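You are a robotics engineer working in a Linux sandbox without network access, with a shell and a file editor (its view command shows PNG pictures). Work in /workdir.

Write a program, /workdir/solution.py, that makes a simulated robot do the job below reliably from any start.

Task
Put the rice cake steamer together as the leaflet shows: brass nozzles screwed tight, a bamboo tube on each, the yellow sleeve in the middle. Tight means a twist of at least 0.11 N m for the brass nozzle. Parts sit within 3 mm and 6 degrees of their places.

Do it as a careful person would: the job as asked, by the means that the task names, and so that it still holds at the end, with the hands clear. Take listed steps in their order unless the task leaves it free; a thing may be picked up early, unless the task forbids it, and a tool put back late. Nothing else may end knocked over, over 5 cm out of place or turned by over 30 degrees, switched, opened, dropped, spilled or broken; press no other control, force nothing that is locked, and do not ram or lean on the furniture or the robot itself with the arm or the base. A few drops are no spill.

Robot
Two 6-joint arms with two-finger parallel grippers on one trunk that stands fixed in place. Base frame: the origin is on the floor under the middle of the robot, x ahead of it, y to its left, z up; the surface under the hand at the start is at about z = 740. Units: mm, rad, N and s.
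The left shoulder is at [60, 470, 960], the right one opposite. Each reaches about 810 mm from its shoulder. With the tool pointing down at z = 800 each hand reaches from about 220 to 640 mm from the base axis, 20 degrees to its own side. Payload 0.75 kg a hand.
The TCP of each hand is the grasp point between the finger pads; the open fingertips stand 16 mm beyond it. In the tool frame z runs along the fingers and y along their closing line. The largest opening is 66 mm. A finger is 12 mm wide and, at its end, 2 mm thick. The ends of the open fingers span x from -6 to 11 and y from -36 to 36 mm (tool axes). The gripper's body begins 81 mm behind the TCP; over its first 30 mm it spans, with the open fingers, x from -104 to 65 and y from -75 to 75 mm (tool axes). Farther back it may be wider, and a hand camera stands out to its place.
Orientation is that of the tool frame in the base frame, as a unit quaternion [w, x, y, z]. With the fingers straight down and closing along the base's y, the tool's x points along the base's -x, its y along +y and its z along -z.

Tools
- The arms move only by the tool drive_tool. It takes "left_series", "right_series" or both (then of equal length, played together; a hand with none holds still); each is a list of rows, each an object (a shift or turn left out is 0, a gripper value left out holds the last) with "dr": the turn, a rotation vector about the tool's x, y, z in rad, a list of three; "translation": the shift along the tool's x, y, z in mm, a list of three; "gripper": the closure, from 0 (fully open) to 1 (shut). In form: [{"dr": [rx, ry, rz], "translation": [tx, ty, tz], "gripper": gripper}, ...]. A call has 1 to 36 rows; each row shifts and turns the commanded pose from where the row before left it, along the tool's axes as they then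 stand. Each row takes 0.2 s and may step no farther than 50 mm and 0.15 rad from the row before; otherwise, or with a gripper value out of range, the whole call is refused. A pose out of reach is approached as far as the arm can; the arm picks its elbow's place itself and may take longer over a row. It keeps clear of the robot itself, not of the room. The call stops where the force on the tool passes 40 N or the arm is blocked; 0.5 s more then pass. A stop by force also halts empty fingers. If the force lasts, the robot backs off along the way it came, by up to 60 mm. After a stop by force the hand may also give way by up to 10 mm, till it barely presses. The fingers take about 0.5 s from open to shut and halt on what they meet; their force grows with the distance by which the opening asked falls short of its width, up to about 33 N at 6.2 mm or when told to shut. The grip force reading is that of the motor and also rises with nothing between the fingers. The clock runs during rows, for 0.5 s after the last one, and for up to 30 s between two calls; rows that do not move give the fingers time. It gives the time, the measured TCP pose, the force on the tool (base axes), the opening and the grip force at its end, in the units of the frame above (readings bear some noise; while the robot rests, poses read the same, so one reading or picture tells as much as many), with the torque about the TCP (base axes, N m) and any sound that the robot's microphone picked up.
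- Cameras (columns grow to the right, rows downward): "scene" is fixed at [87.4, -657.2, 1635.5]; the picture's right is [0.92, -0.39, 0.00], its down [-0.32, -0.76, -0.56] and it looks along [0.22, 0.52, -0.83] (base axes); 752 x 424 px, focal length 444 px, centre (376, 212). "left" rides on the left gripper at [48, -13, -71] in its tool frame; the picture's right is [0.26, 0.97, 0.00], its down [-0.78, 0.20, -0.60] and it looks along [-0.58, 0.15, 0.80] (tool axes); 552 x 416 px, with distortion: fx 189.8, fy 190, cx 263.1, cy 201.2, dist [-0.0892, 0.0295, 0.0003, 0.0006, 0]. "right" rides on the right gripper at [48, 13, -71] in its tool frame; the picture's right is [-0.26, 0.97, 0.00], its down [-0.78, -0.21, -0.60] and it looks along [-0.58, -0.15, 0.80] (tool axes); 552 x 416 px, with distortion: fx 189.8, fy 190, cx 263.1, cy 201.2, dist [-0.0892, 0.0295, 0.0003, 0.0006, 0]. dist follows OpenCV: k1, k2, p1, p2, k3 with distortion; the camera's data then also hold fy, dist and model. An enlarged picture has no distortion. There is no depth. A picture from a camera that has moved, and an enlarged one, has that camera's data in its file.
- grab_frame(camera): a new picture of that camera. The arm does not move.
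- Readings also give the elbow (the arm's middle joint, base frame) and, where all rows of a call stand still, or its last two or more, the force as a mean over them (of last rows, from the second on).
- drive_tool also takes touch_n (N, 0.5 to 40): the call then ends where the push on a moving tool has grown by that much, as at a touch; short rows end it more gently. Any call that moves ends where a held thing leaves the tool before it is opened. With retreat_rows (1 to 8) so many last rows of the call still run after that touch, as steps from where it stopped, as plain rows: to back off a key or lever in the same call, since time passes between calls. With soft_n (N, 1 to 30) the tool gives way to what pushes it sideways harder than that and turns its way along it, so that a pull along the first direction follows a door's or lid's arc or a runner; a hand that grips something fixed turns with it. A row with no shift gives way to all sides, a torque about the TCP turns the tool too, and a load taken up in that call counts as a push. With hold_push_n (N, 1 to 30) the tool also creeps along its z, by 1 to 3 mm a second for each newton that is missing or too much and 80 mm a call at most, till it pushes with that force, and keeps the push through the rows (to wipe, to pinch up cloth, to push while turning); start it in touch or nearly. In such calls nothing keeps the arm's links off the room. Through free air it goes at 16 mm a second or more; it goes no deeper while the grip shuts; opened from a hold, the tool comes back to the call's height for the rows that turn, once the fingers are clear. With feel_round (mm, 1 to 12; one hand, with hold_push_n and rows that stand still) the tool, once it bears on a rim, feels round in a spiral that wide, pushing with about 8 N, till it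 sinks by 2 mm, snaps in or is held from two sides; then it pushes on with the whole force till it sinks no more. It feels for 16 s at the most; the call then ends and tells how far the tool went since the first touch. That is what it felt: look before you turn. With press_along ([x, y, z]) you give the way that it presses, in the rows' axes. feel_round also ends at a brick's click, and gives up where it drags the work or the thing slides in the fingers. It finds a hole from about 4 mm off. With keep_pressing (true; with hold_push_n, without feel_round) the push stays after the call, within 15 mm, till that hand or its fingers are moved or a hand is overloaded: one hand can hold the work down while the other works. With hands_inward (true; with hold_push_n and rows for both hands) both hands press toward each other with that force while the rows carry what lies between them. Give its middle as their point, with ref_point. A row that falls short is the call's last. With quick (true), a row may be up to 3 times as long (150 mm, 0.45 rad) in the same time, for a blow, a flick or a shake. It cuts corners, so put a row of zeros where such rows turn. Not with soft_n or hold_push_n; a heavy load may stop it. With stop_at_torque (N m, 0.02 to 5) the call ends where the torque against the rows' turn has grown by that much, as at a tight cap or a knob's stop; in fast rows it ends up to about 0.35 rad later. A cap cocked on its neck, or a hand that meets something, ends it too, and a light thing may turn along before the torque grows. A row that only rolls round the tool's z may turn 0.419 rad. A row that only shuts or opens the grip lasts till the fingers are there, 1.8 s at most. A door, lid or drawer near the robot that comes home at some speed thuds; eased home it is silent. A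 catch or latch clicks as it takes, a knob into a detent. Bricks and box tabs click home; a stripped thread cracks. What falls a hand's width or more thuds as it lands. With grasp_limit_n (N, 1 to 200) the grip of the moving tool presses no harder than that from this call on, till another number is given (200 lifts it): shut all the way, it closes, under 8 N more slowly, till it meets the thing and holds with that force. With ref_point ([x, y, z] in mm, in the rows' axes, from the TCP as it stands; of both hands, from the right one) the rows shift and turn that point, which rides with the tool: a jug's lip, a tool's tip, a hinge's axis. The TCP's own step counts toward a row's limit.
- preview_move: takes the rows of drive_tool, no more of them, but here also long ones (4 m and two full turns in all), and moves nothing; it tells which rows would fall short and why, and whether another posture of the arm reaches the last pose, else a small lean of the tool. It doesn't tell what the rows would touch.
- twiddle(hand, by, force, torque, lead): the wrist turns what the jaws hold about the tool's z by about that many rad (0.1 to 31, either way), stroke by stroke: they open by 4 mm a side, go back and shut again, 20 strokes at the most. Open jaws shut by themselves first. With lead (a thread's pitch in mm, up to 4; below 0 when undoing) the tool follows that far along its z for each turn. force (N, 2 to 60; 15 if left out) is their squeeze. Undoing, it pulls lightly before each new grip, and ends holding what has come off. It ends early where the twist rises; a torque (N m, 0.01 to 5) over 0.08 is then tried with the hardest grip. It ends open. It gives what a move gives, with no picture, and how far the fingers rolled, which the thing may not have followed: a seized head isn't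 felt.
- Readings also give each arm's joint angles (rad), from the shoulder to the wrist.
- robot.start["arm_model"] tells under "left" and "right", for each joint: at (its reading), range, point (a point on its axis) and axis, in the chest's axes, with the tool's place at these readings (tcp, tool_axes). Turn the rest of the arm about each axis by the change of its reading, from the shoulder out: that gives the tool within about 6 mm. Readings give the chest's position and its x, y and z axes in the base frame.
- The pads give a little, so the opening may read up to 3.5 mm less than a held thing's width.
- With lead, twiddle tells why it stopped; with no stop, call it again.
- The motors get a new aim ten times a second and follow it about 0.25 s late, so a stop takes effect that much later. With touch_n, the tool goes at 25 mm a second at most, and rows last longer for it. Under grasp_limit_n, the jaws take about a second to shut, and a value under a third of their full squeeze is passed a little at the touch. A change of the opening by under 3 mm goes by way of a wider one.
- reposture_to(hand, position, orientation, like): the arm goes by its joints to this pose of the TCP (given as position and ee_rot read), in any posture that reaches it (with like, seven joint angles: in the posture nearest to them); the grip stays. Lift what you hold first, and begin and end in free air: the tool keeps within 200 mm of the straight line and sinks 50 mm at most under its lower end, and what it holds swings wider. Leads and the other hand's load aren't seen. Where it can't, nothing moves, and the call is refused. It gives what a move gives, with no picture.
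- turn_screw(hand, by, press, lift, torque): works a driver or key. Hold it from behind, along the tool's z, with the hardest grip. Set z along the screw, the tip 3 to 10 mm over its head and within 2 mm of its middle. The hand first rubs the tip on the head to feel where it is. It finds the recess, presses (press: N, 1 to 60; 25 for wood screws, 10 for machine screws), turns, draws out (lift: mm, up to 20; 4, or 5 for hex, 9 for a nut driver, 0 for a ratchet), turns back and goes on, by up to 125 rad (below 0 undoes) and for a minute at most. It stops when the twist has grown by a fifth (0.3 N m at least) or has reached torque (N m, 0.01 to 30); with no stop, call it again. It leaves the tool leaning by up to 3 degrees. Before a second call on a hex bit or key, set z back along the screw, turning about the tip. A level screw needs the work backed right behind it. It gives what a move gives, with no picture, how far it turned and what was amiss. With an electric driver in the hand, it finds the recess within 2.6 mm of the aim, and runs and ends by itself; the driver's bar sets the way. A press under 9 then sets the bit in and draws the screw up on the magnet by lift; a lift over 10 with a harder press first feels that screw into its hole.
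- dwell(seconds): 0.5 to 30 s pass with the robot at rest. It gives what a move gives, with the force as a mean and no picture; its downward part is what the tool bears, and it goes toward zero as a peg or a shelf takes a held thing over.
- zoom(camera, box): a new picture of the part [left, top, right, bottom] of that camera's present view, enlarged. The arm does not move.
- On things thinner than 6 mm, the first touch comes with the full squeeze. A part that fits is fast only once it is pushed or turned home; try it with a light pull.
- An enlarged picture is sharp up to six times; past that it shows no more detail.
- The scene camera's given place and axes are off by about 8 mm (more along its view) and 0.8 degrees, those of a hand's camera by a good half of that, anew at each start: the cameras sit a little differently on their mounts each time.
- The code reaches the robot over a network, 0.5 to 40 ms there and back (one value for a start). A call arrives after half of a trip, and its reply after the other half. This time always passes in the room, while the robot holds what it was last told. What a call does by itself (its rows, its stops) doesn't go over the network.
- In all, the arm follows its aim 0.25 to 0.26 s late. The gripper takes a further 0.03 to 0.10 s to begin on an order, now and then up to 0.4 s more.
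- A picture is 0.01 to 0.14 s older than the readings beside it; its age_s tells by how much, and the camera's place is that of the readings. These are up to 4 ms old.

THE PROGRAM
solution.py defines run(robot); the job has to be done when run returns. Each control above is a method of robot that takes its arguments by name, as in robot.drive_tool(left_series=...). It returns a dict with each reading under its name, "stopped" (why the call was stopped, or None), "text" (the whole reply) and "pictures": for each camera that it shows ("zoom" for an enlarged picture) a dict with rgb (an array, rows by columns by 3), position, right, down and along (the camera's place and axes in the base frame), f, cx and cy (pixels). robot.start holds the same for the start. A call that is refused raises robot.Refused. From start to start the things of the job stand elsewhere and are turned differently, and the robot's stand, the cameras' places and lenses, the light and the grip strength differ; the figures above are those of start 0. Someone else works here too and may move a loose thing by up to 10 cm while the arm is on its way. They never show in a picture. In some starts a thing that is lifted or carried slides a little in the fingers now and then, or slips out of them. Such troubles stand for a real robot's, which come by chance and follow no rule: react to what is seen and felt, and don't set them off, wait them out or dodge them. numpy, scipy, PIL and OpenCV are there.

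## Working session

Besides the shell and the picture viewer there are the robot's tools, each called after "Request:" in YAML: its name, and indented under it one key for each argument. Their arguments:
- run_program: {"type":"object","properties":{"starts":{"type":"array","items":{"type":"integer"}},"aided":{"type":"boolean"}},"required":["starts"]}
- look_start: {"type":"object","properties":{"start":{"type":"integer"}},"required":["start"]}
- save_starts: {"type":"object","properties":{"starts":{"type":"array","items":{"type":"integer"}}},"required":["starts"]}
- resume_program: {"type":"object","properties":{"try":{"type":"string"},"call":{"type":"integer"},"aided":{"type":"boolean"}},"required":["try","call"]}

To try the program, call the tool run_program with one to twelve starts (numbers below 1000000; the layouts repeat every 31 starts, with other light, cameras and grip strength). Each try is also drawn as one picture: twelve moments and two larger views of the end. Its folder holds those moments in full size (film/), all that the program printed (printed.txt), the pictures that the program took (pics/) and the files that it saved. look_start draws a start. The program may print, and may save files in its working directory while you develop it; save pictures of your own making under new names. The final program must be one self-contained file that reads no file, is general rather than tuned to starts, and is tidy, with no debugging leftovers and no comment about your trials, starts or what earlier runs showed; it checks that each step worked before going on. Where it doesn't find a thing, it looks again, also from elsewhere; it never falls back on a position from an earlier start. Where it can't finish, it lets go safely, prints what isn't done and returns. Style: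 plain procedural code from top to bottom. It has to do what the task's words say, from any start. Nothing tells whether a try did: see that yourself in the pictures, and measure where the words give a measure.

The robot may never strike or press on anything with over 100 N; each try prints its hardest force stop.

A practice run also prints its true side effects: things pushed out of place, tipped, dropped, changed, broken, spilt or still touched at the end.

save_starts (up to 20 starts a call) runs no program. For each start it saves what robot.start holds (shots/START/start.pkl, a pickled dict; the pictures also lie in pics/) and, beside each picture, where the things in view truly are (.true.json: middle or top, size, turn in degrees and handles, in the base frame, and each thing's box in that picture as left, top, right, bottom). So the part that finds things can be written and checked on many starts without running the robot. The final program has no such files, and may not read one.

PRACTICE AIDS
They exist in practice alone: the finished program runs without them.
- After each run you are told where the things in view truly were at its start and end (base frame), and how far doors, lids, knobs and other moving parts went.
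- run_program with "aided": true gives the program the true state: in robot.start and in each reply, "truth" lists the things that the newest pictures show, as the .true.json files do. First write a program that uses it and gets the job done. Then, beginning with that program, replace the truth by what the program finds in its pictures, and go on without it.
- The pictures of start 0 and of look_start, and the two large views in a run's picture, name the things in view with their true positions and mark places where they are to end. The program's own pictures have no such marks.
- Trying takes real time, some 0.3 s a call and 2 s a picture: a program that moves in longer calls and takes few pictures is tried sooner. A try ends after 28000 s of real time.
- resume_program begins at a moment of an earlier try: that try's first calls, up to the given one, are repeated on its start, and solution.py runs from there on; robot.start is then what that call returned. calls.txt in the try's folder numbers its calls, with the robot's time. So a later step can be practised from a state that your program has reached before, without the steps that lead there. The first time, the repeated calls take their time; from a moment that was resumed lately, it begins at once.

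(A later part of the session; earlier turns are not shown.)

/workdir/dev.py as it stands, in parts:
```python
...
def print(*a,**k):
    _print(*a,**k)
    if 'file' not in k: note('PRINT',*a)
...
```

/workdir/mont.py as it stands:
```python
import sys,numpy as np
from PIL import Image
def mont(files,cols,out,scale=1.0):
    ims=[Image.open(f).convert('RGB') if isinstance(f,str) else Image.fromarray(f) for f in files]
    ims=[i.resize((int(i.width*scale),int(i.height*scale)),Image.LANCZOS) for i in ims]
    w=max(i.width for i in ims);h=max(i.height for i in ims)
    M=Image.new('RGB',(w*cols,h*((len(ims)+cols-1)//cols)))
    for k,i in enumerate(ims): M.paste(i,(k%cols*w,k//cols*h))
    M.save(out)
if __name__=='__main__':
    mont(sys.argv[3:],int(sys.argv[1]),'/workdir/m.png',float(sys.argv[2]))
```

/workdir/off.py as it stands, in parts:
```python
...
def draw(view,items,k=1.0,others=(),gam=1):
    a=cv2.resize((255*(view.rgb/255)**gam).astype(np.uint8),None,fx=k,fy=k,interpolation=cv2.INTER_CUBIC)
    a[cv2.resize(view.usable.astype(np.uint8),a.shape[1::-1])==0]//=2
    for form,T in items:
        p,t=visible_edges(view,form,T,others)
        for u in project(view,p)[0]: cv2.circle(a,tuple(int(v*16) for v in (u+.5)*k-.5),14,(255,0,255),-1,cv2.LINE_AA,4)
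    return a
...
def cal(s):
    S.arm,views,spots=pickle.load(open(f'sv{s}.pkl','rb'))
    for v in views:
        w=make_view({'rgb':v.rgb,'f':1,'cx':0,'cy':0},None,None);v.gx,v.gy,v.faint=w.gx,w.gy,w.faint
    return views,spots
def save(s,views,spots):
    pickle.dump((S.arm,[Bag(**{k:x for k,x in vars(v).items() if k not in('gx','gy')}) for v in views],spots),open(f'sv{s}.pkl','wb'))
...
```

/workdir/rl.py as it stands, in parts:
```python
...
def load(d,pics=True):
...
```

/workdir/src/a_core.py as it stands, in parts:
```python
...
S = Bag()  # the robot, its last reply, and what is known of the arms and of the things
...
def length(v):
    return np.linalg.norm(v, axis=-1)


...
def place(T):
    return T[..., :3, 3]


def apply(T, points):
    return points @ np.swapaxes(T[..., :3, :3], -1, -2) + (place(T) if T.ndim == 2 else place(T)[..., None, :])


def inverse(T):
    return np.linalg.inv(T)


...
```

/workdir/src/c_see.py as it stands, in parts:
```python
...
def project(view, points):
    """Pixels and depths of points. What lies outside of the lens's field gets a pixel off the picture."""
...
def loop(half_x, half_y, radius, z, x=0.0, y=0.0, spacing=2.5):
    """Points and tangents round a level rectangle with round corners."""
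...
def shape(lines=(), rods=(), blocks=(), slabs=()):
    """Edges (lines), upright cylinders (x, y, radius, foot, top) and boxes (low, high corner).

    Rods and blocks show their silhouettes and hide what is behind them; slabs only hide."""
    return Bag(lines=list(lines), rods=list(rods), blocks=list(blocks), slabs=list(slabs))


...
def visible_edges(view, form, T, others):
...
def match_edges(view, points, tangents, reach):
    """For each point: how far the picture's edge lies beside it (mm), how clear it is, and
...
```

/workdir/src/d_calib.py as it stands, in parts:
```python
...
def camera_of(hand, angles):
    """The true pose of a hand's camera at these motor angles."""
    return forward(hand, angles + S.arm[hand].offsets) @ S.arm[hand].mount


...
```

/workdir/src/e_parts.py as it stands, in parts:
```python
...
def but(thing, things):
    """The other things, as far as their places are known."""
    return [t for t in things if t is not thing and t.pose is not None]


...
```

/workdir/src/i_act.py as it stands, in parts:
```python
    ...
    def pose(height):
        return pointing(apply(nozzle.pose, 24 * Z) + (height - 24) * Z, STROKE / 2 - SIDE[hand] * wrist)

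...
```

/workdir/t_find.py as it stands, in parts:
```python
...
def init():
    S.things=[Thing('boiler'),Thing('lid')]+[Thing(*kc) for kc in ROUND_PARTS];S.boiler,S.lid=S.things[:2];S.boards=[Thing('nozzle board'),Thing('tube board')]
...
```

```bash
cd /workdir; cd runs/021_start3; python ../../mont.py 2 1 d0289_boiler.jpg d0637_boiler.jpg d0654_boiler.jpg d0654_lid.jpg; ls -la m.png ../../m.png; cat ../021_start10/trace.txt | cut -c1-200
```

```text
-rw-r--r-- 1 agent agent 660879 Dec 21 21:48 ../../m.png
63 80s SURVEY 0 [[-0.3, -0.2, 0.2, -0.7, 0.1, -0.3], [-0.2, -0.1, -0.3, 1.7, -1.1, -1.4]]
63 80s     boiler None [442.7 -36.3 740. ] z[0. 0.] yaw94.8
63 80s     lid None [433.2 298.9 750. ] z[0. 0.] yaw80.9
63 80s     red sleeve None [ 266.7 -238.6  750. ] z[0. 0.] yaw-0.0
63 80s     green sleeve None [ 286.2 -119.2  740. ] z[0. 0.] yaw0.0
63 80s     yellow sleeve None [ 428.9 -350.   750. ] z[0. 0.] yaw0.0
63 80s     bamboo tube None [ 457.1 -438.4  740. ] z[0. 0.] yaw0.0
63 80s     bamboo tube None [ 360.8 -229.1  750. ] z[0. 0.] yaw0.0
63 80s     bamboo tube None [ 308.3 -429.8  740. ] z[0. 0.] yaw-0.0
63 80s     brass nozzle None [314.5 332.6 750. ] z[0. 0.] yaw0.0
63 80s     brass nozzle None [306.  101.4 740. ] z[0. 0.] yaw-0.0
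63 80s     brass nozzle None [331.4  22.8 740. ] z[0. 0.] yaw0.0
63 80s STEP putting the lid on cpu 47 
63 80s  grasp left lid lean 20 cost 1.5 [433.2 298.9 750. ] z[0. 0.] yaw80.9 to [442.7 -36.3 797. ] z[0. 0.] yaw94.8
67 116s   meas lid [433.  299.  750.5] z[ 0. -0.] yaw81.1 d [-0.3  0.1  0.5] 0.71 TRUE [432, 296, 764] -100 T0
74 123s   gripped True 7.5 25.3
79 132s   meas lid [445.1 -37.9 822.5] z[ 0.4 -0.2] yaw95.5 d [ 0.2  0.3 -0.4] 0.73 TRUE [441, -41, 835] -85 T0
79 132s   meas boiler [445.9 -40.4 739.9] z[-0. -0.] yaw93.7 d [ 3.2 -4.1 -0.1] 0.79 TRUE [441, -40, 772] -86 T0
92 145s   lowered 6.1 in 12 [-2.3 -0.2  6.1] [1.4, -2.0, 11.8]
95 147s   meas lid [445.  -38.1 806.3] z[0.7 1.3] yaw93.8 d [ 0.  -0.3 -0. ] 0.74 TRUE [441, -41, 819] -87 T1
95 147s   meas boiler [439.8 -28.4 740. ] z[-0. -0.] yaw94.0 d [-6.1 12.   0. ] 0.65 TRUE [441, -40, 772] -86 T0
104 155s   lowered 10.0 in 7 [-1.2 -1.  10. ] [-1.6, 1.4, 5.8]
107 158s   meas lid [438.7 -25.7 809.3] z[ 0.3 -0.8] yaw93.2 d [-0.  -0.  -0.1] 0.74 TRUE [435, -29, 822] -87 T1
107 158s   meas boiler [439.3 -28.4 739.9] z[-0. -0.] yaw92.9 d [-0.5 -0.  -0. ] 0.92 TRUE [441, -40, 772] -86 T0
117 167s   lowered 10.1 in 9 [-0.5 -0.9 10.1] [-1.6, 1.3, 2.3]
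120 169s   meas lid [436.7 -22.2 809.5] z[ 0.9 -1. ] yaw92.6 d [ 0.1 -0.2  0.4] 0.72 TRUE [433, -26, 822] -88 T1
120 169s   meas boiler [439.3 -28.4 739.9] z[-0. -0.] yaw92.9 d [0. 0. 0.] 0.16 TRUE [441, -40, 772] -86 T0
120 169s PRINT While putting the lid on: the boiler isn't seen where it should be. Looking again.
132 185s   lowered -0.2 in 9 [-0.1 -0.2 -0.2] [3.7, 0.9, 6.5]
197 272s SURVEY 1 [[-0.3, -0.2, 0.2, -0.7, 0.1, -0.3], [-0.2, -0.1, -0.3, 1.7, -1.1, -1.4]]
197 272s     boiler None [444.7 -35.3 737.2] z[0. 0.] yaw94.1
197 272s     lid None [434.7 299.1 748.8] z[-0.9  0.1] yaw80.9
197 272s     red sleeve None [ 267.  -238.5  750.4] z[-0.5 -0.2] yaw-0.0
197 272s     green sleeve None [ 286.4 -119.5  739.8] z[-0.4  0.1] yaw0.0
197 272s     yellow sleeve None [ 429.  -350.4  750.4] z[-0.2  0.5] yaw0.0
197 272s     bamboo tube None [ 457.9 -438.5  740. ] z[-0.1 -0.1] yaw0.0
197 272s     bamboo tube None [ 360.7 -228.9  749.8] z[-0.  -0.1] yaw0.0
197 272s     bamboo tube None [ 308.4 -429.1  740.1] z[-0.2 -0.1] yaw-0.0
197 272s     brass nozzle None [314.8 333.  751. ] z[-0.3 -2.3] yaw-0.0
197 272s     brass nozzle None [306.  101.2 740.4] z[-1.3 -0.2] yaw-0.0
197 272s     brass nozzle None [331.2  22.3 740.9] z[-0.7  1.2] yaw0.0
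197 272s PRINT time 272 cpu 57 MB 240ls: cannot access 'm.png': No such file or directory
```

```bash
cd /workdir; python mont.py 3 0.85 runs/021_start3/d0289_boiler.jpg runs/021_start3/d0637_boiler.jpg runs/021_start3/d0654_boiler.jpg runs/021_start3/d0654_lid.jpg runs/021_start10/d0079_boiler.jpg runs/021_start10/d0079_lid.jpg; cat mont.py
```

```text
import sys,numpy as np
from PIL import Image
def mont(files,cols,out,scale=1.0):
    ims=[Image.open(f).convert('RGB') if isinstance(f,str) else Image.fromarray(f) for f in files]
    ims=[i.resize((int(i.width*scale),int(i.height*scale)),Image.LANCZOS) for i in ims]
    w=max(i.width for i in ims);h=max(i.height for i in ims)
    M=Image.new('RGB',(w*cols,h*((len(ims)+cols-1)//cols)))
    for k,i in enumerate(ims): M.paste(i,(k%cols*w,k//cols*h))
    M.save(out)
if __name__=='__main__':
    mont(sys.argv[3:],int(sys.argv[1]),'/workdir/m.png',float(sys.argv[2]))
```

View /workdir/m.png

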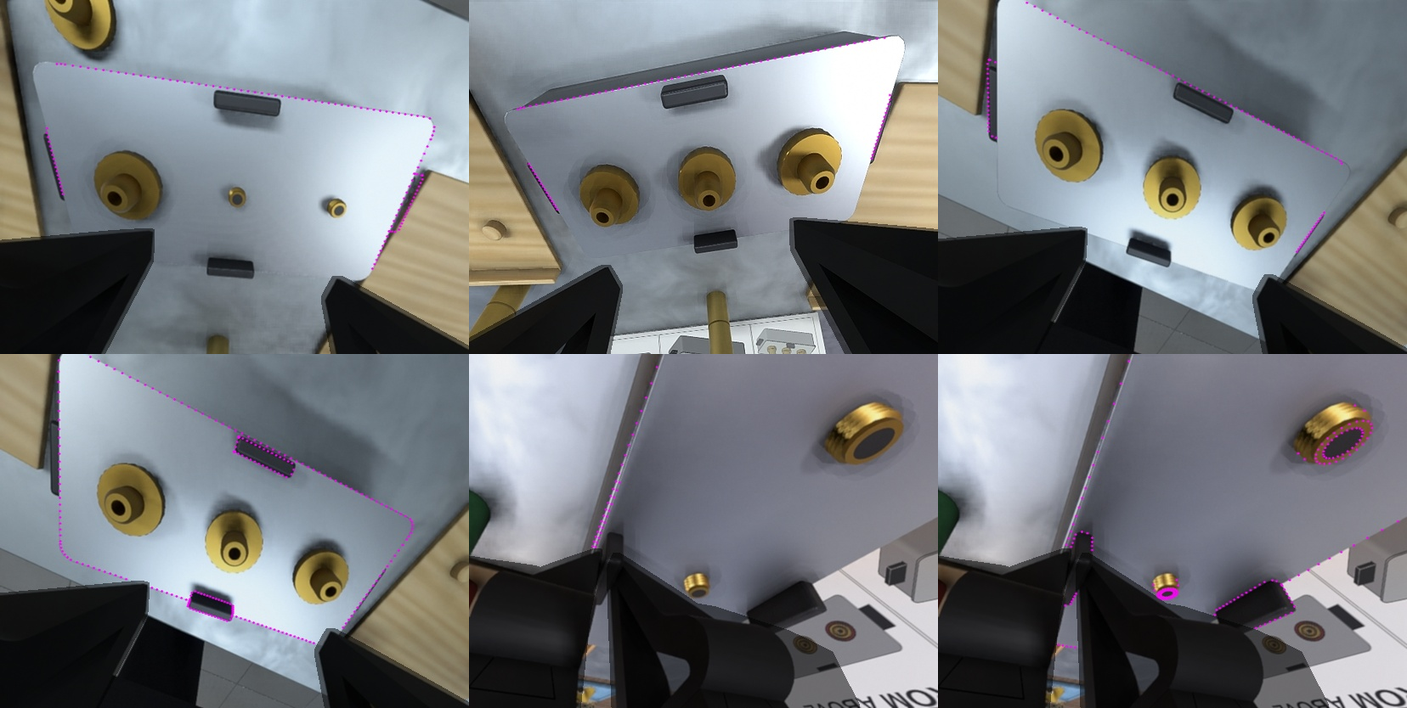

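```bash
cd /workdir; ls runs; cat rl.py; cat > t_lidhist.py <<'E'
import sys,glob,pickle,os
for d in sorted(glob.glob('runs/0*')):
    f=d+'/log.pkl'
    if not os.path.exists(f) or '020_' in d or '007_' in d: continue
    last=None;out=[]
    try:
        h=open(f,'rb');n=0
        while 1:
            try: e=pickle.load(h)
            except EOFError: break
            n+=1
            r=e[2] if len(e)==3 else None
            if not r or not r.get('truth') or not r.get('pictures'): continue
            L=[u for u in r['truth'] if u['name'].endswith('lid')];B=[u for u in r['truth'] if u['name'].endswith('boiler')]
            if L and B and L[0]['centre'][2]>790 and L[0]['centre'][2]<830:
                s=(tuple(int(a-b) for a,b in zip(L[0]['centre'],B[0]['centre'])),L[0]['yaw'],B[0]['yaw'],L[0]['tilt'])
                if s!=last: out.append((n,s));last=s
    except Exception as ex: print(d,ex);continue
    if out: print(d,out[:14])
E
python t_lidhist.py
```

```text
002_start0
003_start0
004_start0
004_start10
005_start0
006_start1
007_start13
007_start3
007_start4
007_start6
007_start8
007_start9
008_start2
009_start2
010_start2
011_start2
012_start2
013_start2
014_start2
015_start2
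016_start2
017_start2
018_start2
019_start2
020_start0
020_start1
020_start11
020_start14
020_start15
020_start2
020_start4
020_start5
020_start6
020_start7
020_start8
020_start9
021_start10
021_start2
021_start3
import pickle,cv2,glob,numpy as np
def load(d,pics=True):
    if not d.startswith('runs'): d=glob.glob('runs/'+d+'*')[0] if '_' not in d else 'runs/'+d
    out=[];f=open(d+'/log.pkl','rb')
    while True:
        try: n,k,r=pickle.load(f)
        except (EOFError,pickle.UnpicklingError): break
        if pics:
            for p in r['pictures'].values(): p['rgb']=cv2.imdecode(p['rgb'],1)
        out.append((n,k,r))
    return out
runs/014_start2 [(1, ((0, 0, 39), -91.0, -90.0, 0))]
runs/015_start2 [(3, ((0, 1, 39), -90.0, -90.0, 0))]
runs/016_start2 [(7, ((0, -1, 39), -90.0, -90.0, 0)), (25, ((1, 0, 39), -90.0, -90.0, 0)), (42, ((-1, 0, 39), -90.0, -90.0, 0))]
runs/017_start2 [(8, ((0, 0, 39), -91.0, -90.0, 0)), (48, ((1, 0, 39), -90.0, -90.0, 0)), (65, ((-1, 1, 39), -90.0, -90.0, 0)), (82, ((0, 0, 39), -90.0, -90.0, 0)), (116, ((0, -1, 39), -91.0, -91.0, 0)), (133, ((0, 1, 39), -87.0, -87.0, 0))]
runs/018_start2 [(8, ((0, 0, 39), -91.0, -90.0, 0))]
runs/019_start2 [(8, ((0, 0, 39), -91.0, -90.0, 0))]
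runs/021_start10 [(96, ((0, -1, 47), -87.0, -86.0, 1)), (108, ((-6, 11, 50), -87.0, -86.0, 1)), (121, ((-8, 14, 50), -88.0, -86.0, 1))]
runs/021_start2 [(127, ((-1, 0, 39), -91.0, -91.0, 0)), (154, ((-1, 1, 39), -91.0, -91.0, 0)), (184, ((0, 1, 39), -91.0, -91.0, 0)), (206, ((1, 1, 39), -92.0, -92.0, 0)), (231, ((0, 1, 39), -92.0, -92.0, 0)), (257, ((0, 0, 39), -92.0, -92.0, 0)), (297, ((0, 0, 39), -91.0, -92.0, 0)), (320, ((1, 1, 39), -92.0, -92.0, 0)), (342, ((0, 0, 39), -92.0, -92.0, 0)), (365, ((-1, 0, 39), -92.0, -92.0, 0)), (390, ((0, 0, 39), -92.0, -92.0, 0)), (425, ((-1, 1, 39), -92.0, -92.0, 0)), (453, ((0, 0, 39), -92.0, -92.0, 0)), (475, ((0, -1, 39), -92.0, -92.0, 0))]
runs/021_start3 [(158, ((-1, 0, 39), -80.0, -80.0, 0)), (214, ((0, 1, 39), -81.0, -81.0, 0)), (232, ((1, 0, 39), -81.0, -81.0, 0)), (258, ((0, 1, 39), -81.0, -81.0, 0)), (283, ((-1, 0, 39), -82.0, -81.0, 0)), (310, ((0, 0, 39), -82.0, -82.0, 0)), (360, ((0, -1, 39), -82.0, -82.0, 0)), (408, ((0, 0, 39), -82.0, -82.0, 0)), (428, ((-1, 1, 39), -82.0, -82.0, 0)), (464, ((0, 1, 39), -82.0, -82.0, 0)), (511, ((-1, 0, 39), -82.0, -82.0, 0)), (537, ((0, 0, 39), -82.0, -82.0, 0)), (566, ((0, 0, 39), -82.0, -81.0, 0)), (596, ((1, 0, 39), -82.0, -82.0, 0))]
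```

```bash
cd /workdir; for r in 010 011 012 013 014; do echo == $r; ls runs/${r}_start2 | head -20 | tr '\n' ' '; cut -c1-200 runs/${r}_start2/printed.txt | tail -22; done
```

```text
== 010
calls.txt d0002_boiler.png d0004_boiler.png d0006_lid.png d0008_lid.png d0016_lid.png d0026_boiler.png d0026_lid.png d0037_lid.png d0042_lid.png film film.png lid.pkl lid2.pkl log.pkl over.pkl pics printed.txt solution.py [406.4  38.4 737.3] z[ 0. -0.] yaw-89.9 0.6834040006993869
 meas lid [479.7 371.7 754.6] z[-0. -0.] yaw-86.7 d [-0.9  0.5  4.6] 0.67 366
 meas lid [479.9 371.8 753.6] z[-0. -0.] yaw-86.7 d [ 0.3  0.1 -1. ] 0.58 357
at [429.8 369.3 783.2] z[-0.1  0.2] yaw92.8 F [0.4, 0.1, -2.6] M [-0.07, -0.08, 0.06] w 29.9 0.0 
grip [430.1 369.2 783.6] z[-0.1  0.1] yaw93.0 F [1.5, 0.1, -0.2] M [0.19, 0.06, 0.01] w 7.5 32.9 
up [427.8 369.9 818. ] z[-0.8  0.2] yaw92.7 F [0.7, -0.7, -5.9] M [-0.05, -0.06, 0.0] w 7.5 32.9 
[477.3 372.3 787.5] z[ 0.6 -0.2] yaw-87.0
 meas lid [477.1 371.9 784.7] z[ 1.2 -0.5] yaw-87.2 d [-0.2 -0.4 -2.9] 0.7 196
over [354.3  40.6 843.3] z[-0.4  0.7] yaw89.8 F [-1.9, 2.9, -2.0] M [0.01, 0.13, 0.01] w 7.5 33.1 
[403.8  40.4 810.3] z[ 0.8 -1. ] yaw-90.0
 meas lid [404.   40.5 809.7] z[ 1.1 -1.1] yaw-90.2 d [ 0.2  0.1 -0.6] 0.69 196
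 meas boiler [406.4  38.4 737.3] z[ 0. -0.] yaw-89.9 d [0. 0. 0.] 0.0 0
checkpoint over 26
over [356.3  37.5 845.3] z[ 1.  -0.5] yaw90.0 F [-3.6, 5.8, -3.3] M [-0.12, 0.05, 0.01] w 7.5 33.2 
down 8 827.0 [356.9  38.9 838.3] z[ 1.  -0.5] yaw90.1 F [-4.0, 4.0, -1.3] M [-0.08, -0.12, -0.05] w 7.5 32.8 
down 3 827.0 [358.1  39.  835.3] z[ 1.2 -0.4] yaw90.3 F [-3.1, 4.8, 4.6] M [-0.03, -0.02, -0.01] w 7.5 33.1 
down -2 827.0 [361.   39.6 829.8] z[ 1.2 -0.9] yaw90.5 F [-3.2, 6.2, 9.5] M [-0.07, -0.02, -0.09] w 7.5 32.7 
down -8 827.0 [361.3  39.3 829.6] z[ 1.3 -1.1] yaw90.5 F [1.2, 2.3, 20.7] M [0.4, 0.34, -0.09] w 7.6 33.0 
 meas lid [411.6  38.9 797.2] z[-0.2 -0.5] yaw-89.8 d [-0.4  0.2 -0.2] 0.7 196
open [361.5  39.4 829.9] z[ 1.5 -1.1] yaw90.5 F [1.3, -1.7, 0.9] M [0.13, 0.16, 0.02] w 29.4 0.1 
 meas lid [406.3  37.7 797.5] z[-0.1 -2.1] yaw-89.5 d [-0.1 -0.7  3.2] 0.33 372
checkpoint lid 42
== 011
calls.txt d0003_lid.png d0011_lid.png d0015_lid.png d0041_lid.png d0047_boiler.png d0047_lid.png film film.png lid.pkl log.pkl pics printed.txt solution.py  meas lid [408.6  37.5 800.2] z[-0.  0.] yaw-90.0 d [-2.7 -0.8  2.7] 0.38 358
 meas lid [405.9  40.8 826.5] z[ 1.  -0.4] yaw-90.3 d [-0.4 -0.1 -2.7] 0.72 198
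 meas lid [ 409.3  114.9 1027.4] z[0.1 0.6] yaw-90.4 d [ 0.1  0.1 -1.1] 0.94 27
down 12 [352.66  38.51 829.65] [352.5  37.1 842.1] z[0.5 0.4] yaw89.9 F [-1.1, 2.7, -1.1] M [0.0, 0.12, -0.04] w 7.5 32.9 
   [403.7  39.3 808.9] z[0.1 0.1] yaw-89.8
down 8 [352.66  38.51 829.65] [351.4  36.8 837.4] z[0.1 0.5] yaw89.9 F [-3.2, 5.2, -1.8] M [-0.11, -0.03, -0.01] w 7.5 33.1 
   [405.2  37.9 805.1] z[-0.1  0.4] yaw-89.8
down 5 [352.66  38.51 829.65] [352.6  38.1 834.3] z[0.  0.6] yaw90.1 F [0.2, 0.3, -0.8] M [0.1, 0.13, 0.01] w 7.5 32.8 
   [403.7  38.6 801.4] z[0.2 0.1] yaw-90.0
down 3 [352.66  38.51 829.65] [352.   38.8 833.4] z[0.  0.9] yaw90.1 F [-0.5, 0.9, -1.1] M [-0.15, 0.11, 0.02] w 7.5 32.9 
   [404.7  38.4 798. ] z[-0.3  0.1] yaw-90.0
down 1.5 [352.66  38.51 829.65] [353.3  38.  830.4] z[0.5 0.6] yaw90.2 F [5.3, -7.9, -5.3] M [0.01, 0.07, -0.01] w 7.5 33.4 
   [403.8  39.2 798.3] z[-0.1 -0.2] yaw-90.0
down 0 [352.66  38.51 829.65] [353.3  38.  830.7] z[0.5 0.8] yaw89.9 F [-1.1, 0.4, -0.2] M [0.17, 0.21, 0.1] w 7.5 33.7 
   [404.1  38.1 798. ] z[-0.8  0.6] yaw-90.5
 meas lid [403.8  38.5 797.6] z[-0.1  0. ] yaw-90.2 d [-0.3  0.5 -0.4] 0.72 197
open [352.4  38.7 829.9] z[0.9 0.2] yaw89.6 F [1.9, -4.9, -0.6] M [-0.19, -0.06, 0.03] w 29.5 0.1 
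 meas lid [404.3  38.9 798. ] z[0.1 0.2] yaw-90.3 d [ 0.4 -0.1  1. ] 0.7 373
 meas boiler [403.5  38.9 738.6] z[-0.  0.] yaw-90.3 d [-0.4 -0.1 -1.4] 0.83 96
checkpoint lid 47
== 012
calls.txt d0004_nozzle.png d0014_nozzle.png d0025_nozzle.png d0036_lid.png d0036_nozzle.png d0057_nozzle.png d0060_nozzle.png d0063_nozzle.png film film.png log.pkl near.pkl on.pkl over.pkl pics printed.txt solution.py left_position: [410.5, 101.7, 848.3]
left_ee_rot: [0.01, 0.999, -0.026, 0.015]
left_wrist_force: [-3.4, 4.3, -0.6]
left_mean force: [-3.47, 3.79, -0.84]
left_torque: [-0.2, -0.1, 0.02]
left_opening: 47.9
left_grasp_force: 0.0
left_joint angles: [0.813, 0.634, 0.0, 1.344, -0.009, 1.127, -2.377]
left_elbow: [215.0, 307.4, 1167.4]
right_position: [327.1, -149.9, 977.3]
right_ee_rot: [0.403, -0.367, 0.814, 0.201]
right_wrist_force: [0.1, 0.6, 0.4]
right_mean force: [-0.01, -0.11, -0.08]
right_torque: [0.02, -0.03, 0.02]
right_opening: 65.8
right_grasp_force: 0.0
right_joint angles: [0.867, -0.166, 0.0, 2.34, 0.457, 0.038, -0.431]
right_elbow: [66.4, -462.2, 1265.7]
chest position: [-
[-69.    2.9  20.7] z[0.9 0.1] yaw-153.6
 meas nozzle [405.9 109.  812.6] z[0.5 0.1] yaw116.0 d [-2.   0.5 -5.9] 0.88 134
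[-69.5   1.   14.8] z[0.1 0.4] yaw-153.6
== 013
calls.txt d0004_nozzle.png d0007_nozzle.png d0010_nozzle.png film film.png log.pkl pics printed.txt solution.py {'by': 3, 'force': 15, 'torque': 0.15, 'lead': 1.5} 58 None ingers rolled: 3.002;strokes: 4
 [404.7 107.5 849.1] z[ 0.2 -0.3] yaw-6.4 F [1.2, -1.6, -0.8] M [0.01, -0.05, -0.01] w 66.0 0.0 
 meas nozzle [408.4 107.2 813.3] z[0.5 0.1] yaw105.5 d [ 1.9 -0.5 -3.2] 0.88 132
[-67.8   3.5  15.5] z[0.1 0.3] yaw-164.1
{'by': 3, 'force': 15, 'torque': 0.15, 'lead': 1.5} 39 None ingers rolled: 3.002;strokes: 3
 [405.4 108.7 847.7] z[ 0.1 -0.5] yaw3.7 F [-3.4, 4.5, -0.1] M [-0.15, -0.08, 0.03] w 47.7 0.0 
 meas nozzle [406.4 109.1 812.6] z[0.4 0.2] yaw105.5 d [-2.   1.8 -0.7] 0.89 133
[-69.6   1.5  14.8] z[-0.1  0.3] yaw-164.1
{'by': 3, 'force': 15, 'torque': 0.15, 'lead': 1.5} 37 the arm has no room for the strokes ingers rolled: 1.065;strokes: 3;stopped: the arm has no room for the strokes
 [407.1 107.1 851.2] z[ 0.3 -0.4] yaw-14.6 F [-2.4, 2.6, -0.8] M [-0.05, -0.15, 0.06] w 16.5 14.8 the arm has no room for the strokes
 meas nozzle [407.1 107.4 812. ] z[0.1 0.1] yaw105.5 d [ 0.6 -1.7 -0.6] 0.88 100
[-68.    2.2  14.2] z[ 0.1 -0.1] yaw-164.1
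== 014
calls.txt d0004_nozzle.png d0011_nozzle.png d0021_nozzle.png d0032_lid.png d0032_nozzle.png film film.png log.pkl near.pkl on.pkl pics printed.txt s0.pkl s1.pkl s2.pkl s3.pkl solution.py checkpoint s0 46
 [-68.2  -0.4  13.6] z[ 0.8 -0.4] yaw75.5 q6 1.61 [-1.6, 1.2, 2.5] 0.03 ([408.0, 106.0, 829.0], 59.0, 0) ([408.0, 36.0, 811.0], -90.0, 0) 
 [-68.5  -0.2  13.4] z[ 0.2 -1. ] yaw17.9 q6 0.6 [0.8, -0.5, 3.8] 0.04 ([408.0, 106.0, 829.0], 2.0, 0) ([408.0, 36.0, 811.0], -90.0, 0) 
 [-68.8  -0.4  13.2] z[-0.7 -0.5] yaw-39.0 q6 -0.39 [-3.8, 5.3, -0.5] 0.0 ([408.0, 106.0, 829.0], -55.0, 0) ([408.0, 36.0, 811.0], -90.0, 0) 
 [-69.1  -0.7  13. ] z[-0.9  0.5] yaw-96.4 q6 -1.4 [-1.1, 1.9, 1.3] 0.09 ([408.0, 106.0, 828.0], -113.0, 0) ([407.0, 36.0, 811.0], -91.0, 0) 
 [-69.4  -0.7  12.7] z[-0.1  1.1] yaw-154.2 q6 -2.4 [-2.0, 2.0, 0.9] 0.01 ([408.0, 106.0, 828.0], -170.0, 0) ([407.0, 36.0, 811.0], -91.0, 0) 
open [-67.8  -1.5  13.2] z[0.8 0.6] yaw131.5 q6 2.58 [-1.4, 0.4, 2.1] -0.02 ([407.0, 107.0, 829.0], -30.0, 0) ([407.0, 37.0, 811.0], -91.0, 0) 
checkpoint s1 54
 [-68.   -1.5  12.8] z[ 1.  -0.2] yaw75.3 q6 1.61 [-2.6, 2.5, 4.6] 0.06 ([408.0, 107.0, 829.0], -88.0, 0) ([407.0, 37.0, 811.0], -91.0, 0) 
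 [-68.1  -0.9  12.3] z[ 0.2 -0.9] yaw18.0 q6 0.61 [-2.5, 2.5, 3.6] 0.07 ([410.0, 105.0, 828.0], -146.0, 0) ([409.0, 35.0, 811.0], -91.0, 0) 
 [-69.9   0.   12. ] z[-0.5 -0.4] yaw-39.2 q6 -0.4 [-2.2, 3.5, 0.4] 0.02 ([410.0, 105.0, 828.0], 157.0, 0) ([409.0, 35.0, 811.0], -91.0, 0) 
 [-70.5   0.6  12. ] z[-0.7  0.6] yaw-96.4 q6 -1.4 [-4.4, 5.3, 0.1] 0.03 ([408.0, 106.0, 828.0], 100.0, 0) ([407.0, 36.0, 812.0], -91.0, 0) 
 [-70.2   0.7  11.9] z[-0.   1.1] yaw-153.6 q6 -2.39 [1.7, -1.4, 0.8] 0.1 ([407.0, 107.0, 828.0], 42.0, 0) ([406.0, 37.0, 812.0], -90.0, 0) 
open [-66.3  -0.7  12.3] z[0.7 0.5] yaw131.9 q6 2.59 [-1.1, 0.5, 1.8] 0.01 ([407.0, 107.0, 828.0], -159.0, 0) ([406.0, 37.0, 811.0], -90.0, 0) 
checkpoint s2 62
 [-67.3  -2.3  12.1] z[ 1.1 -0.2] yaw75.3 q6 1.61 [0.9, -2.9, 6.1] 0.04 ([409.0, 107.0, 828.0], 145.0, 0) ([408.0, 37.0, 811.0], -90.0, 0) 
 [-68.8  -1.7  11.8] z[ 0.4 -0.5] yaw17.7 q6 0.6 [0.2, -1.6, 6.4] 0.0 ([409.0, 105.0, 828.0], 87.0, 0) ([409.0, 35.0, 811.0], -91.0, 0) 
 [-70.8   0.3  11.5] z[-0.3 -0.3] yaw-39.1 q6 -0.4 [-0.3, 0.8, 0.6] 0.05 ([410.0, 105.0, 827.0], 31.0, 0) ([409.0, 35.0, 812.0], -91.0, 0) 
 [-71.6   0.8  11.6] z[-0.5  0.6] yaw-95.9 q6 -1.39 [-1.4, 2.4, 0.7] 0.07 ([407.0, 106.0, 827.0], -26.0, 0) ([407.0, 36.0, 812.0], -90.0, 0) 
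 [-69.8   0.6  11.6] z[-0.1  1.1] yaw-153.9 q6 -2.4 [2.1, -1.5, -0.1] 0.0 ([406.0, 107.0, 827.0], -83.0, 0) ([406.0, 37.0, 812.0], -90.0, 0) 
open [-69.4  -0.7  11.1] z[1.1 0.8] yaw132.4 q6 2.6 [-0.8, 2.5, -0.9] -0.03 ([406.0, 107.0, 827.0], -83.0, 0) ([406.0, 37.0, 811.0], -90.0, 0) 
checkpoint s3 70
```

```bash
cd /workdir; python -c "
from PIL import Image
i=Image.open('runs/010_start2/film.png');print(i.size)
w,h=i.size
i.crop((0,int(h*0.55),w,h)).save('m.png')"; ls runs/010_start2/film runs/010_start2/pics
```

```text
(1280, 1000)
runs/010_start2/film:
00_67s.png
01_75s.png
02_88s.png
03_94s.png
04_112s.png
05_119s.png
06_132s.png
07_140s.png
08_156s.png
09_166s.png
10_186s.png
11_186s.png

runs/010_start2/pics:
096_zoom.json
096_zoom.png
098_zoom.json
098_zoom.png
101_zoom.json
101_zoom.png
103_zoom.json
103_zoom.png
106_zoom.json
106_zoom.png
115_zoom.json
115_zoom.png
126_zoom.json
126_zoom.png
139_zoom.json
139_zoom.png
145_zoom.json
145_zoom.png
```

View /workdir/m.png

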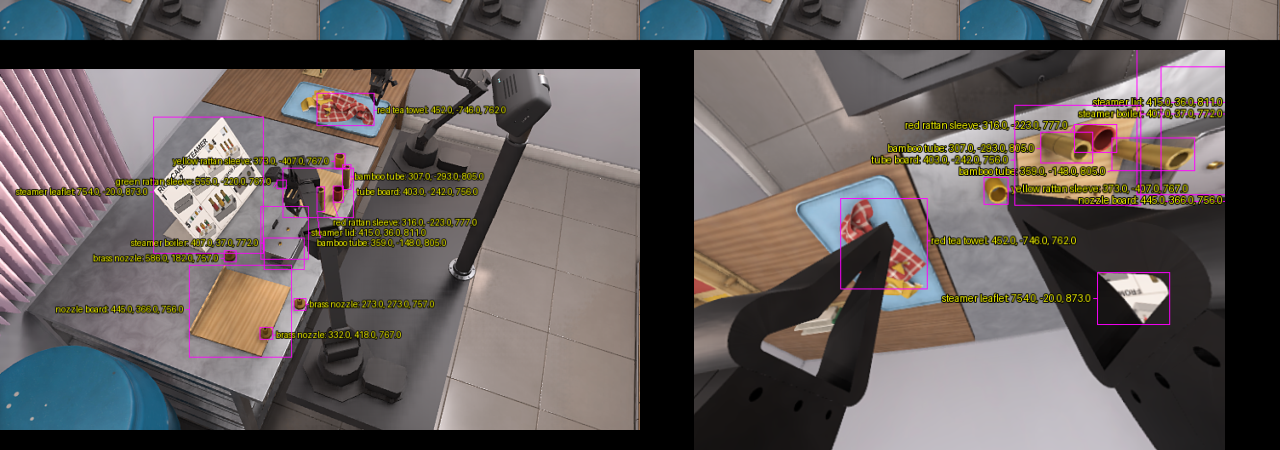

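```bash
cd /workdir; cat off.py; cat t_find.py
```

```text
import glob,json,pickle,sys,time
for _f in sorted(glob.glob('/workdir/src/*.py')): exec(compile(open(_f).read(),_f,'exec'))
from rl import load
from mont import mont
np.set_printoptions(suppress=True,precision=2,linewidth=200)
D=np.radians
SV=[0,1,2,4,5,6,7,8,9,11,14,15]
def draw(view,items,k=1.0,others=(),gam=1):
    a=cv2.resize((255*(view.rgb/255)**gam).astype(np.uint8),None,fx=k,fy=k,interpolation=cv2.INTER_CUBIC)
    a[cv2.resize(view.usable.astype(np.uint8),a.shape[1::-1])==0]//=2
    for form,T in items:
        p,t=visible_edges(view,form,T,others)
        for u in project(view,p)[0]: cv2.circle(a,tuple(int(v*16) for v in (u+.5)*k-.5),14,(255,0,255),-1,cv2.LINE_AA,4)
    return a
def truth(s):
    th={}
    for c in ['scene','left','right']:
        for t in json.load(open(f'/workdir/shots/{s}/pics/000_{c}.true.json'))['things']: th[(t['name'],tuple(t['centre']))]=t
    out=list(th.values());nb={4:(507,288,-84),6:(420,385,-93),7:(477,439,-84)}.get(s)
    if nb: out.append(dict(name='nozzle board',centre=[*nb[:2],756],yaw=nb[2],tilt=0,size=[270,250,32],foot_top_z=[740,772]))
    return out
def shots_of(d,n=10):
    L=load(d);S.arm={h:Bag(offsets=np.zeros(6)) for h in SIDE};S.reply=L[0][2];raw={h:[] for h in SIDE}
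    for nm,k,r in L:
        if 'left_opening' in r: S.reply=r
        h=k.get('camera')
        if nm=='grab_frame' and h in SIDE and len(raw[h])<n: raw[h].append({**r['pictures'][h],"angles": motors(h), "width": opening(h), "tool": read_pose(h)})
    return raw
def surveyed(d,n=10):
    raw=shots_of(d,n)
    for h in SIDE: find_mount(h,raw[h])
    views=[hand_view(h,c) for h in SIDE for c in raw[h]]
    return views,calibrate(views)
def cal(s):
    S.arm,views,spots=pickle.load(open(f'sv{s}.pkl','rb'))
    for v in views:
        w=make_view({'rgb':v.rgb,'f':1,'cx':0,'cy':0},None,None);v.gx,v.gy,v.faint=w.gx,w.gy,w.faint
    return views,spots
def save(s,views,spots):
    pickle.dump((S.arm,[Bag(**{k:x for k,x in vars(v).items() if k not in('gx','gy')}) for v in views],spots),open(f'sv{s}.pkl','wb'))
def pp(T): return f"{np.round(T[:3,3],1)} z{np.round(np.degrees(T[:2,2]),1)} yaw{np.degrees(np.arctan2(T[1,0],T[0,0])):.1f}"
exec(open('off.py').read())
def init():
    S.things=[Thing('boiler'),Thing('lid')]+[Thing(*kc) for kc in ROUND_PARTS];S.boiler,S.lid=S.things[:2];S.boards=[Thing('nozzle board'),Thing('tube board')]
def compare(s):
    tr=truth(s);es=[];out=[]
    for t in but(None,S.things+S.boards):
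        c=[u for u in tr if u['name'].endswith(t.kind) and (t.colour or '').replace('brass','') in u['name']]
        m=apply(t.pose,HEIGHT.get(t.kind,0)/2*Z);u=min(c,key=lambda u:length(m[:2]-u['centre'][:2]));es.append((t,u,m[:2]-u['centre'][:2]))
    e0=np.median([e for _,_,e in es],0)
    for t,u,e in es:
        dy=(np.degrees(yaw_of(t.pose))-u['yaw']+90*(1+('board' in t.kind)))%(180*(1+('board' in t.kind)))-90*(1+('board' in t.kind))
        bad=length(e-e0)>5 or abs(np.degrees(tilt_of(t.pose))-u['tilt'])>4 or (t.kind not in HEIGHT and abs(dy)>2)
        out.append(f"{t.kind[0]}{length(e-e0):.0f}"+(f"[BAD {t.kind} {pp(t.pose)} true {u['centre']} {u['yaw']} {u['tilt']}]" if bad else f"(T{np.degrees(tilt_of(t.pose)):.0f}/{u['tilt']})" if u['tilt'] else ''))
    return f"{len(es)} {e0} "+' '.join(out)
if __name__=='__main__':
  for s in map(int,sys.argv[1:]):
    views,(errors,firm,spots)=cal(s);t0=time.time();ts=[];init()
    for h in SIDE: balance_colours(h,views)
    find_things(views);ts.append(time.time()-t0)
    level=[t for t in but(None,S.things+S.boards) if straighten(t)]
    o=[S.arm[h].offsets for h in SIDE]
    refine(views,level,errors,firm);ts.append(time.time()-t0)
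    for t in but(None,S.things):
        if t not in level: confirm(views,t)
    S.clutter=find_clutter(spots)
    print(s,np.round(ts),compare(s),'clutter',len(S.clutter),np.degrees(S.arm['left'].offsets-o[0]).round(1),flush=True)
    pickle.dump((S.arm,[t.pose for t in S.things+S.boards],S.clutter),open(f'w{s}.pkl','wb'))
```

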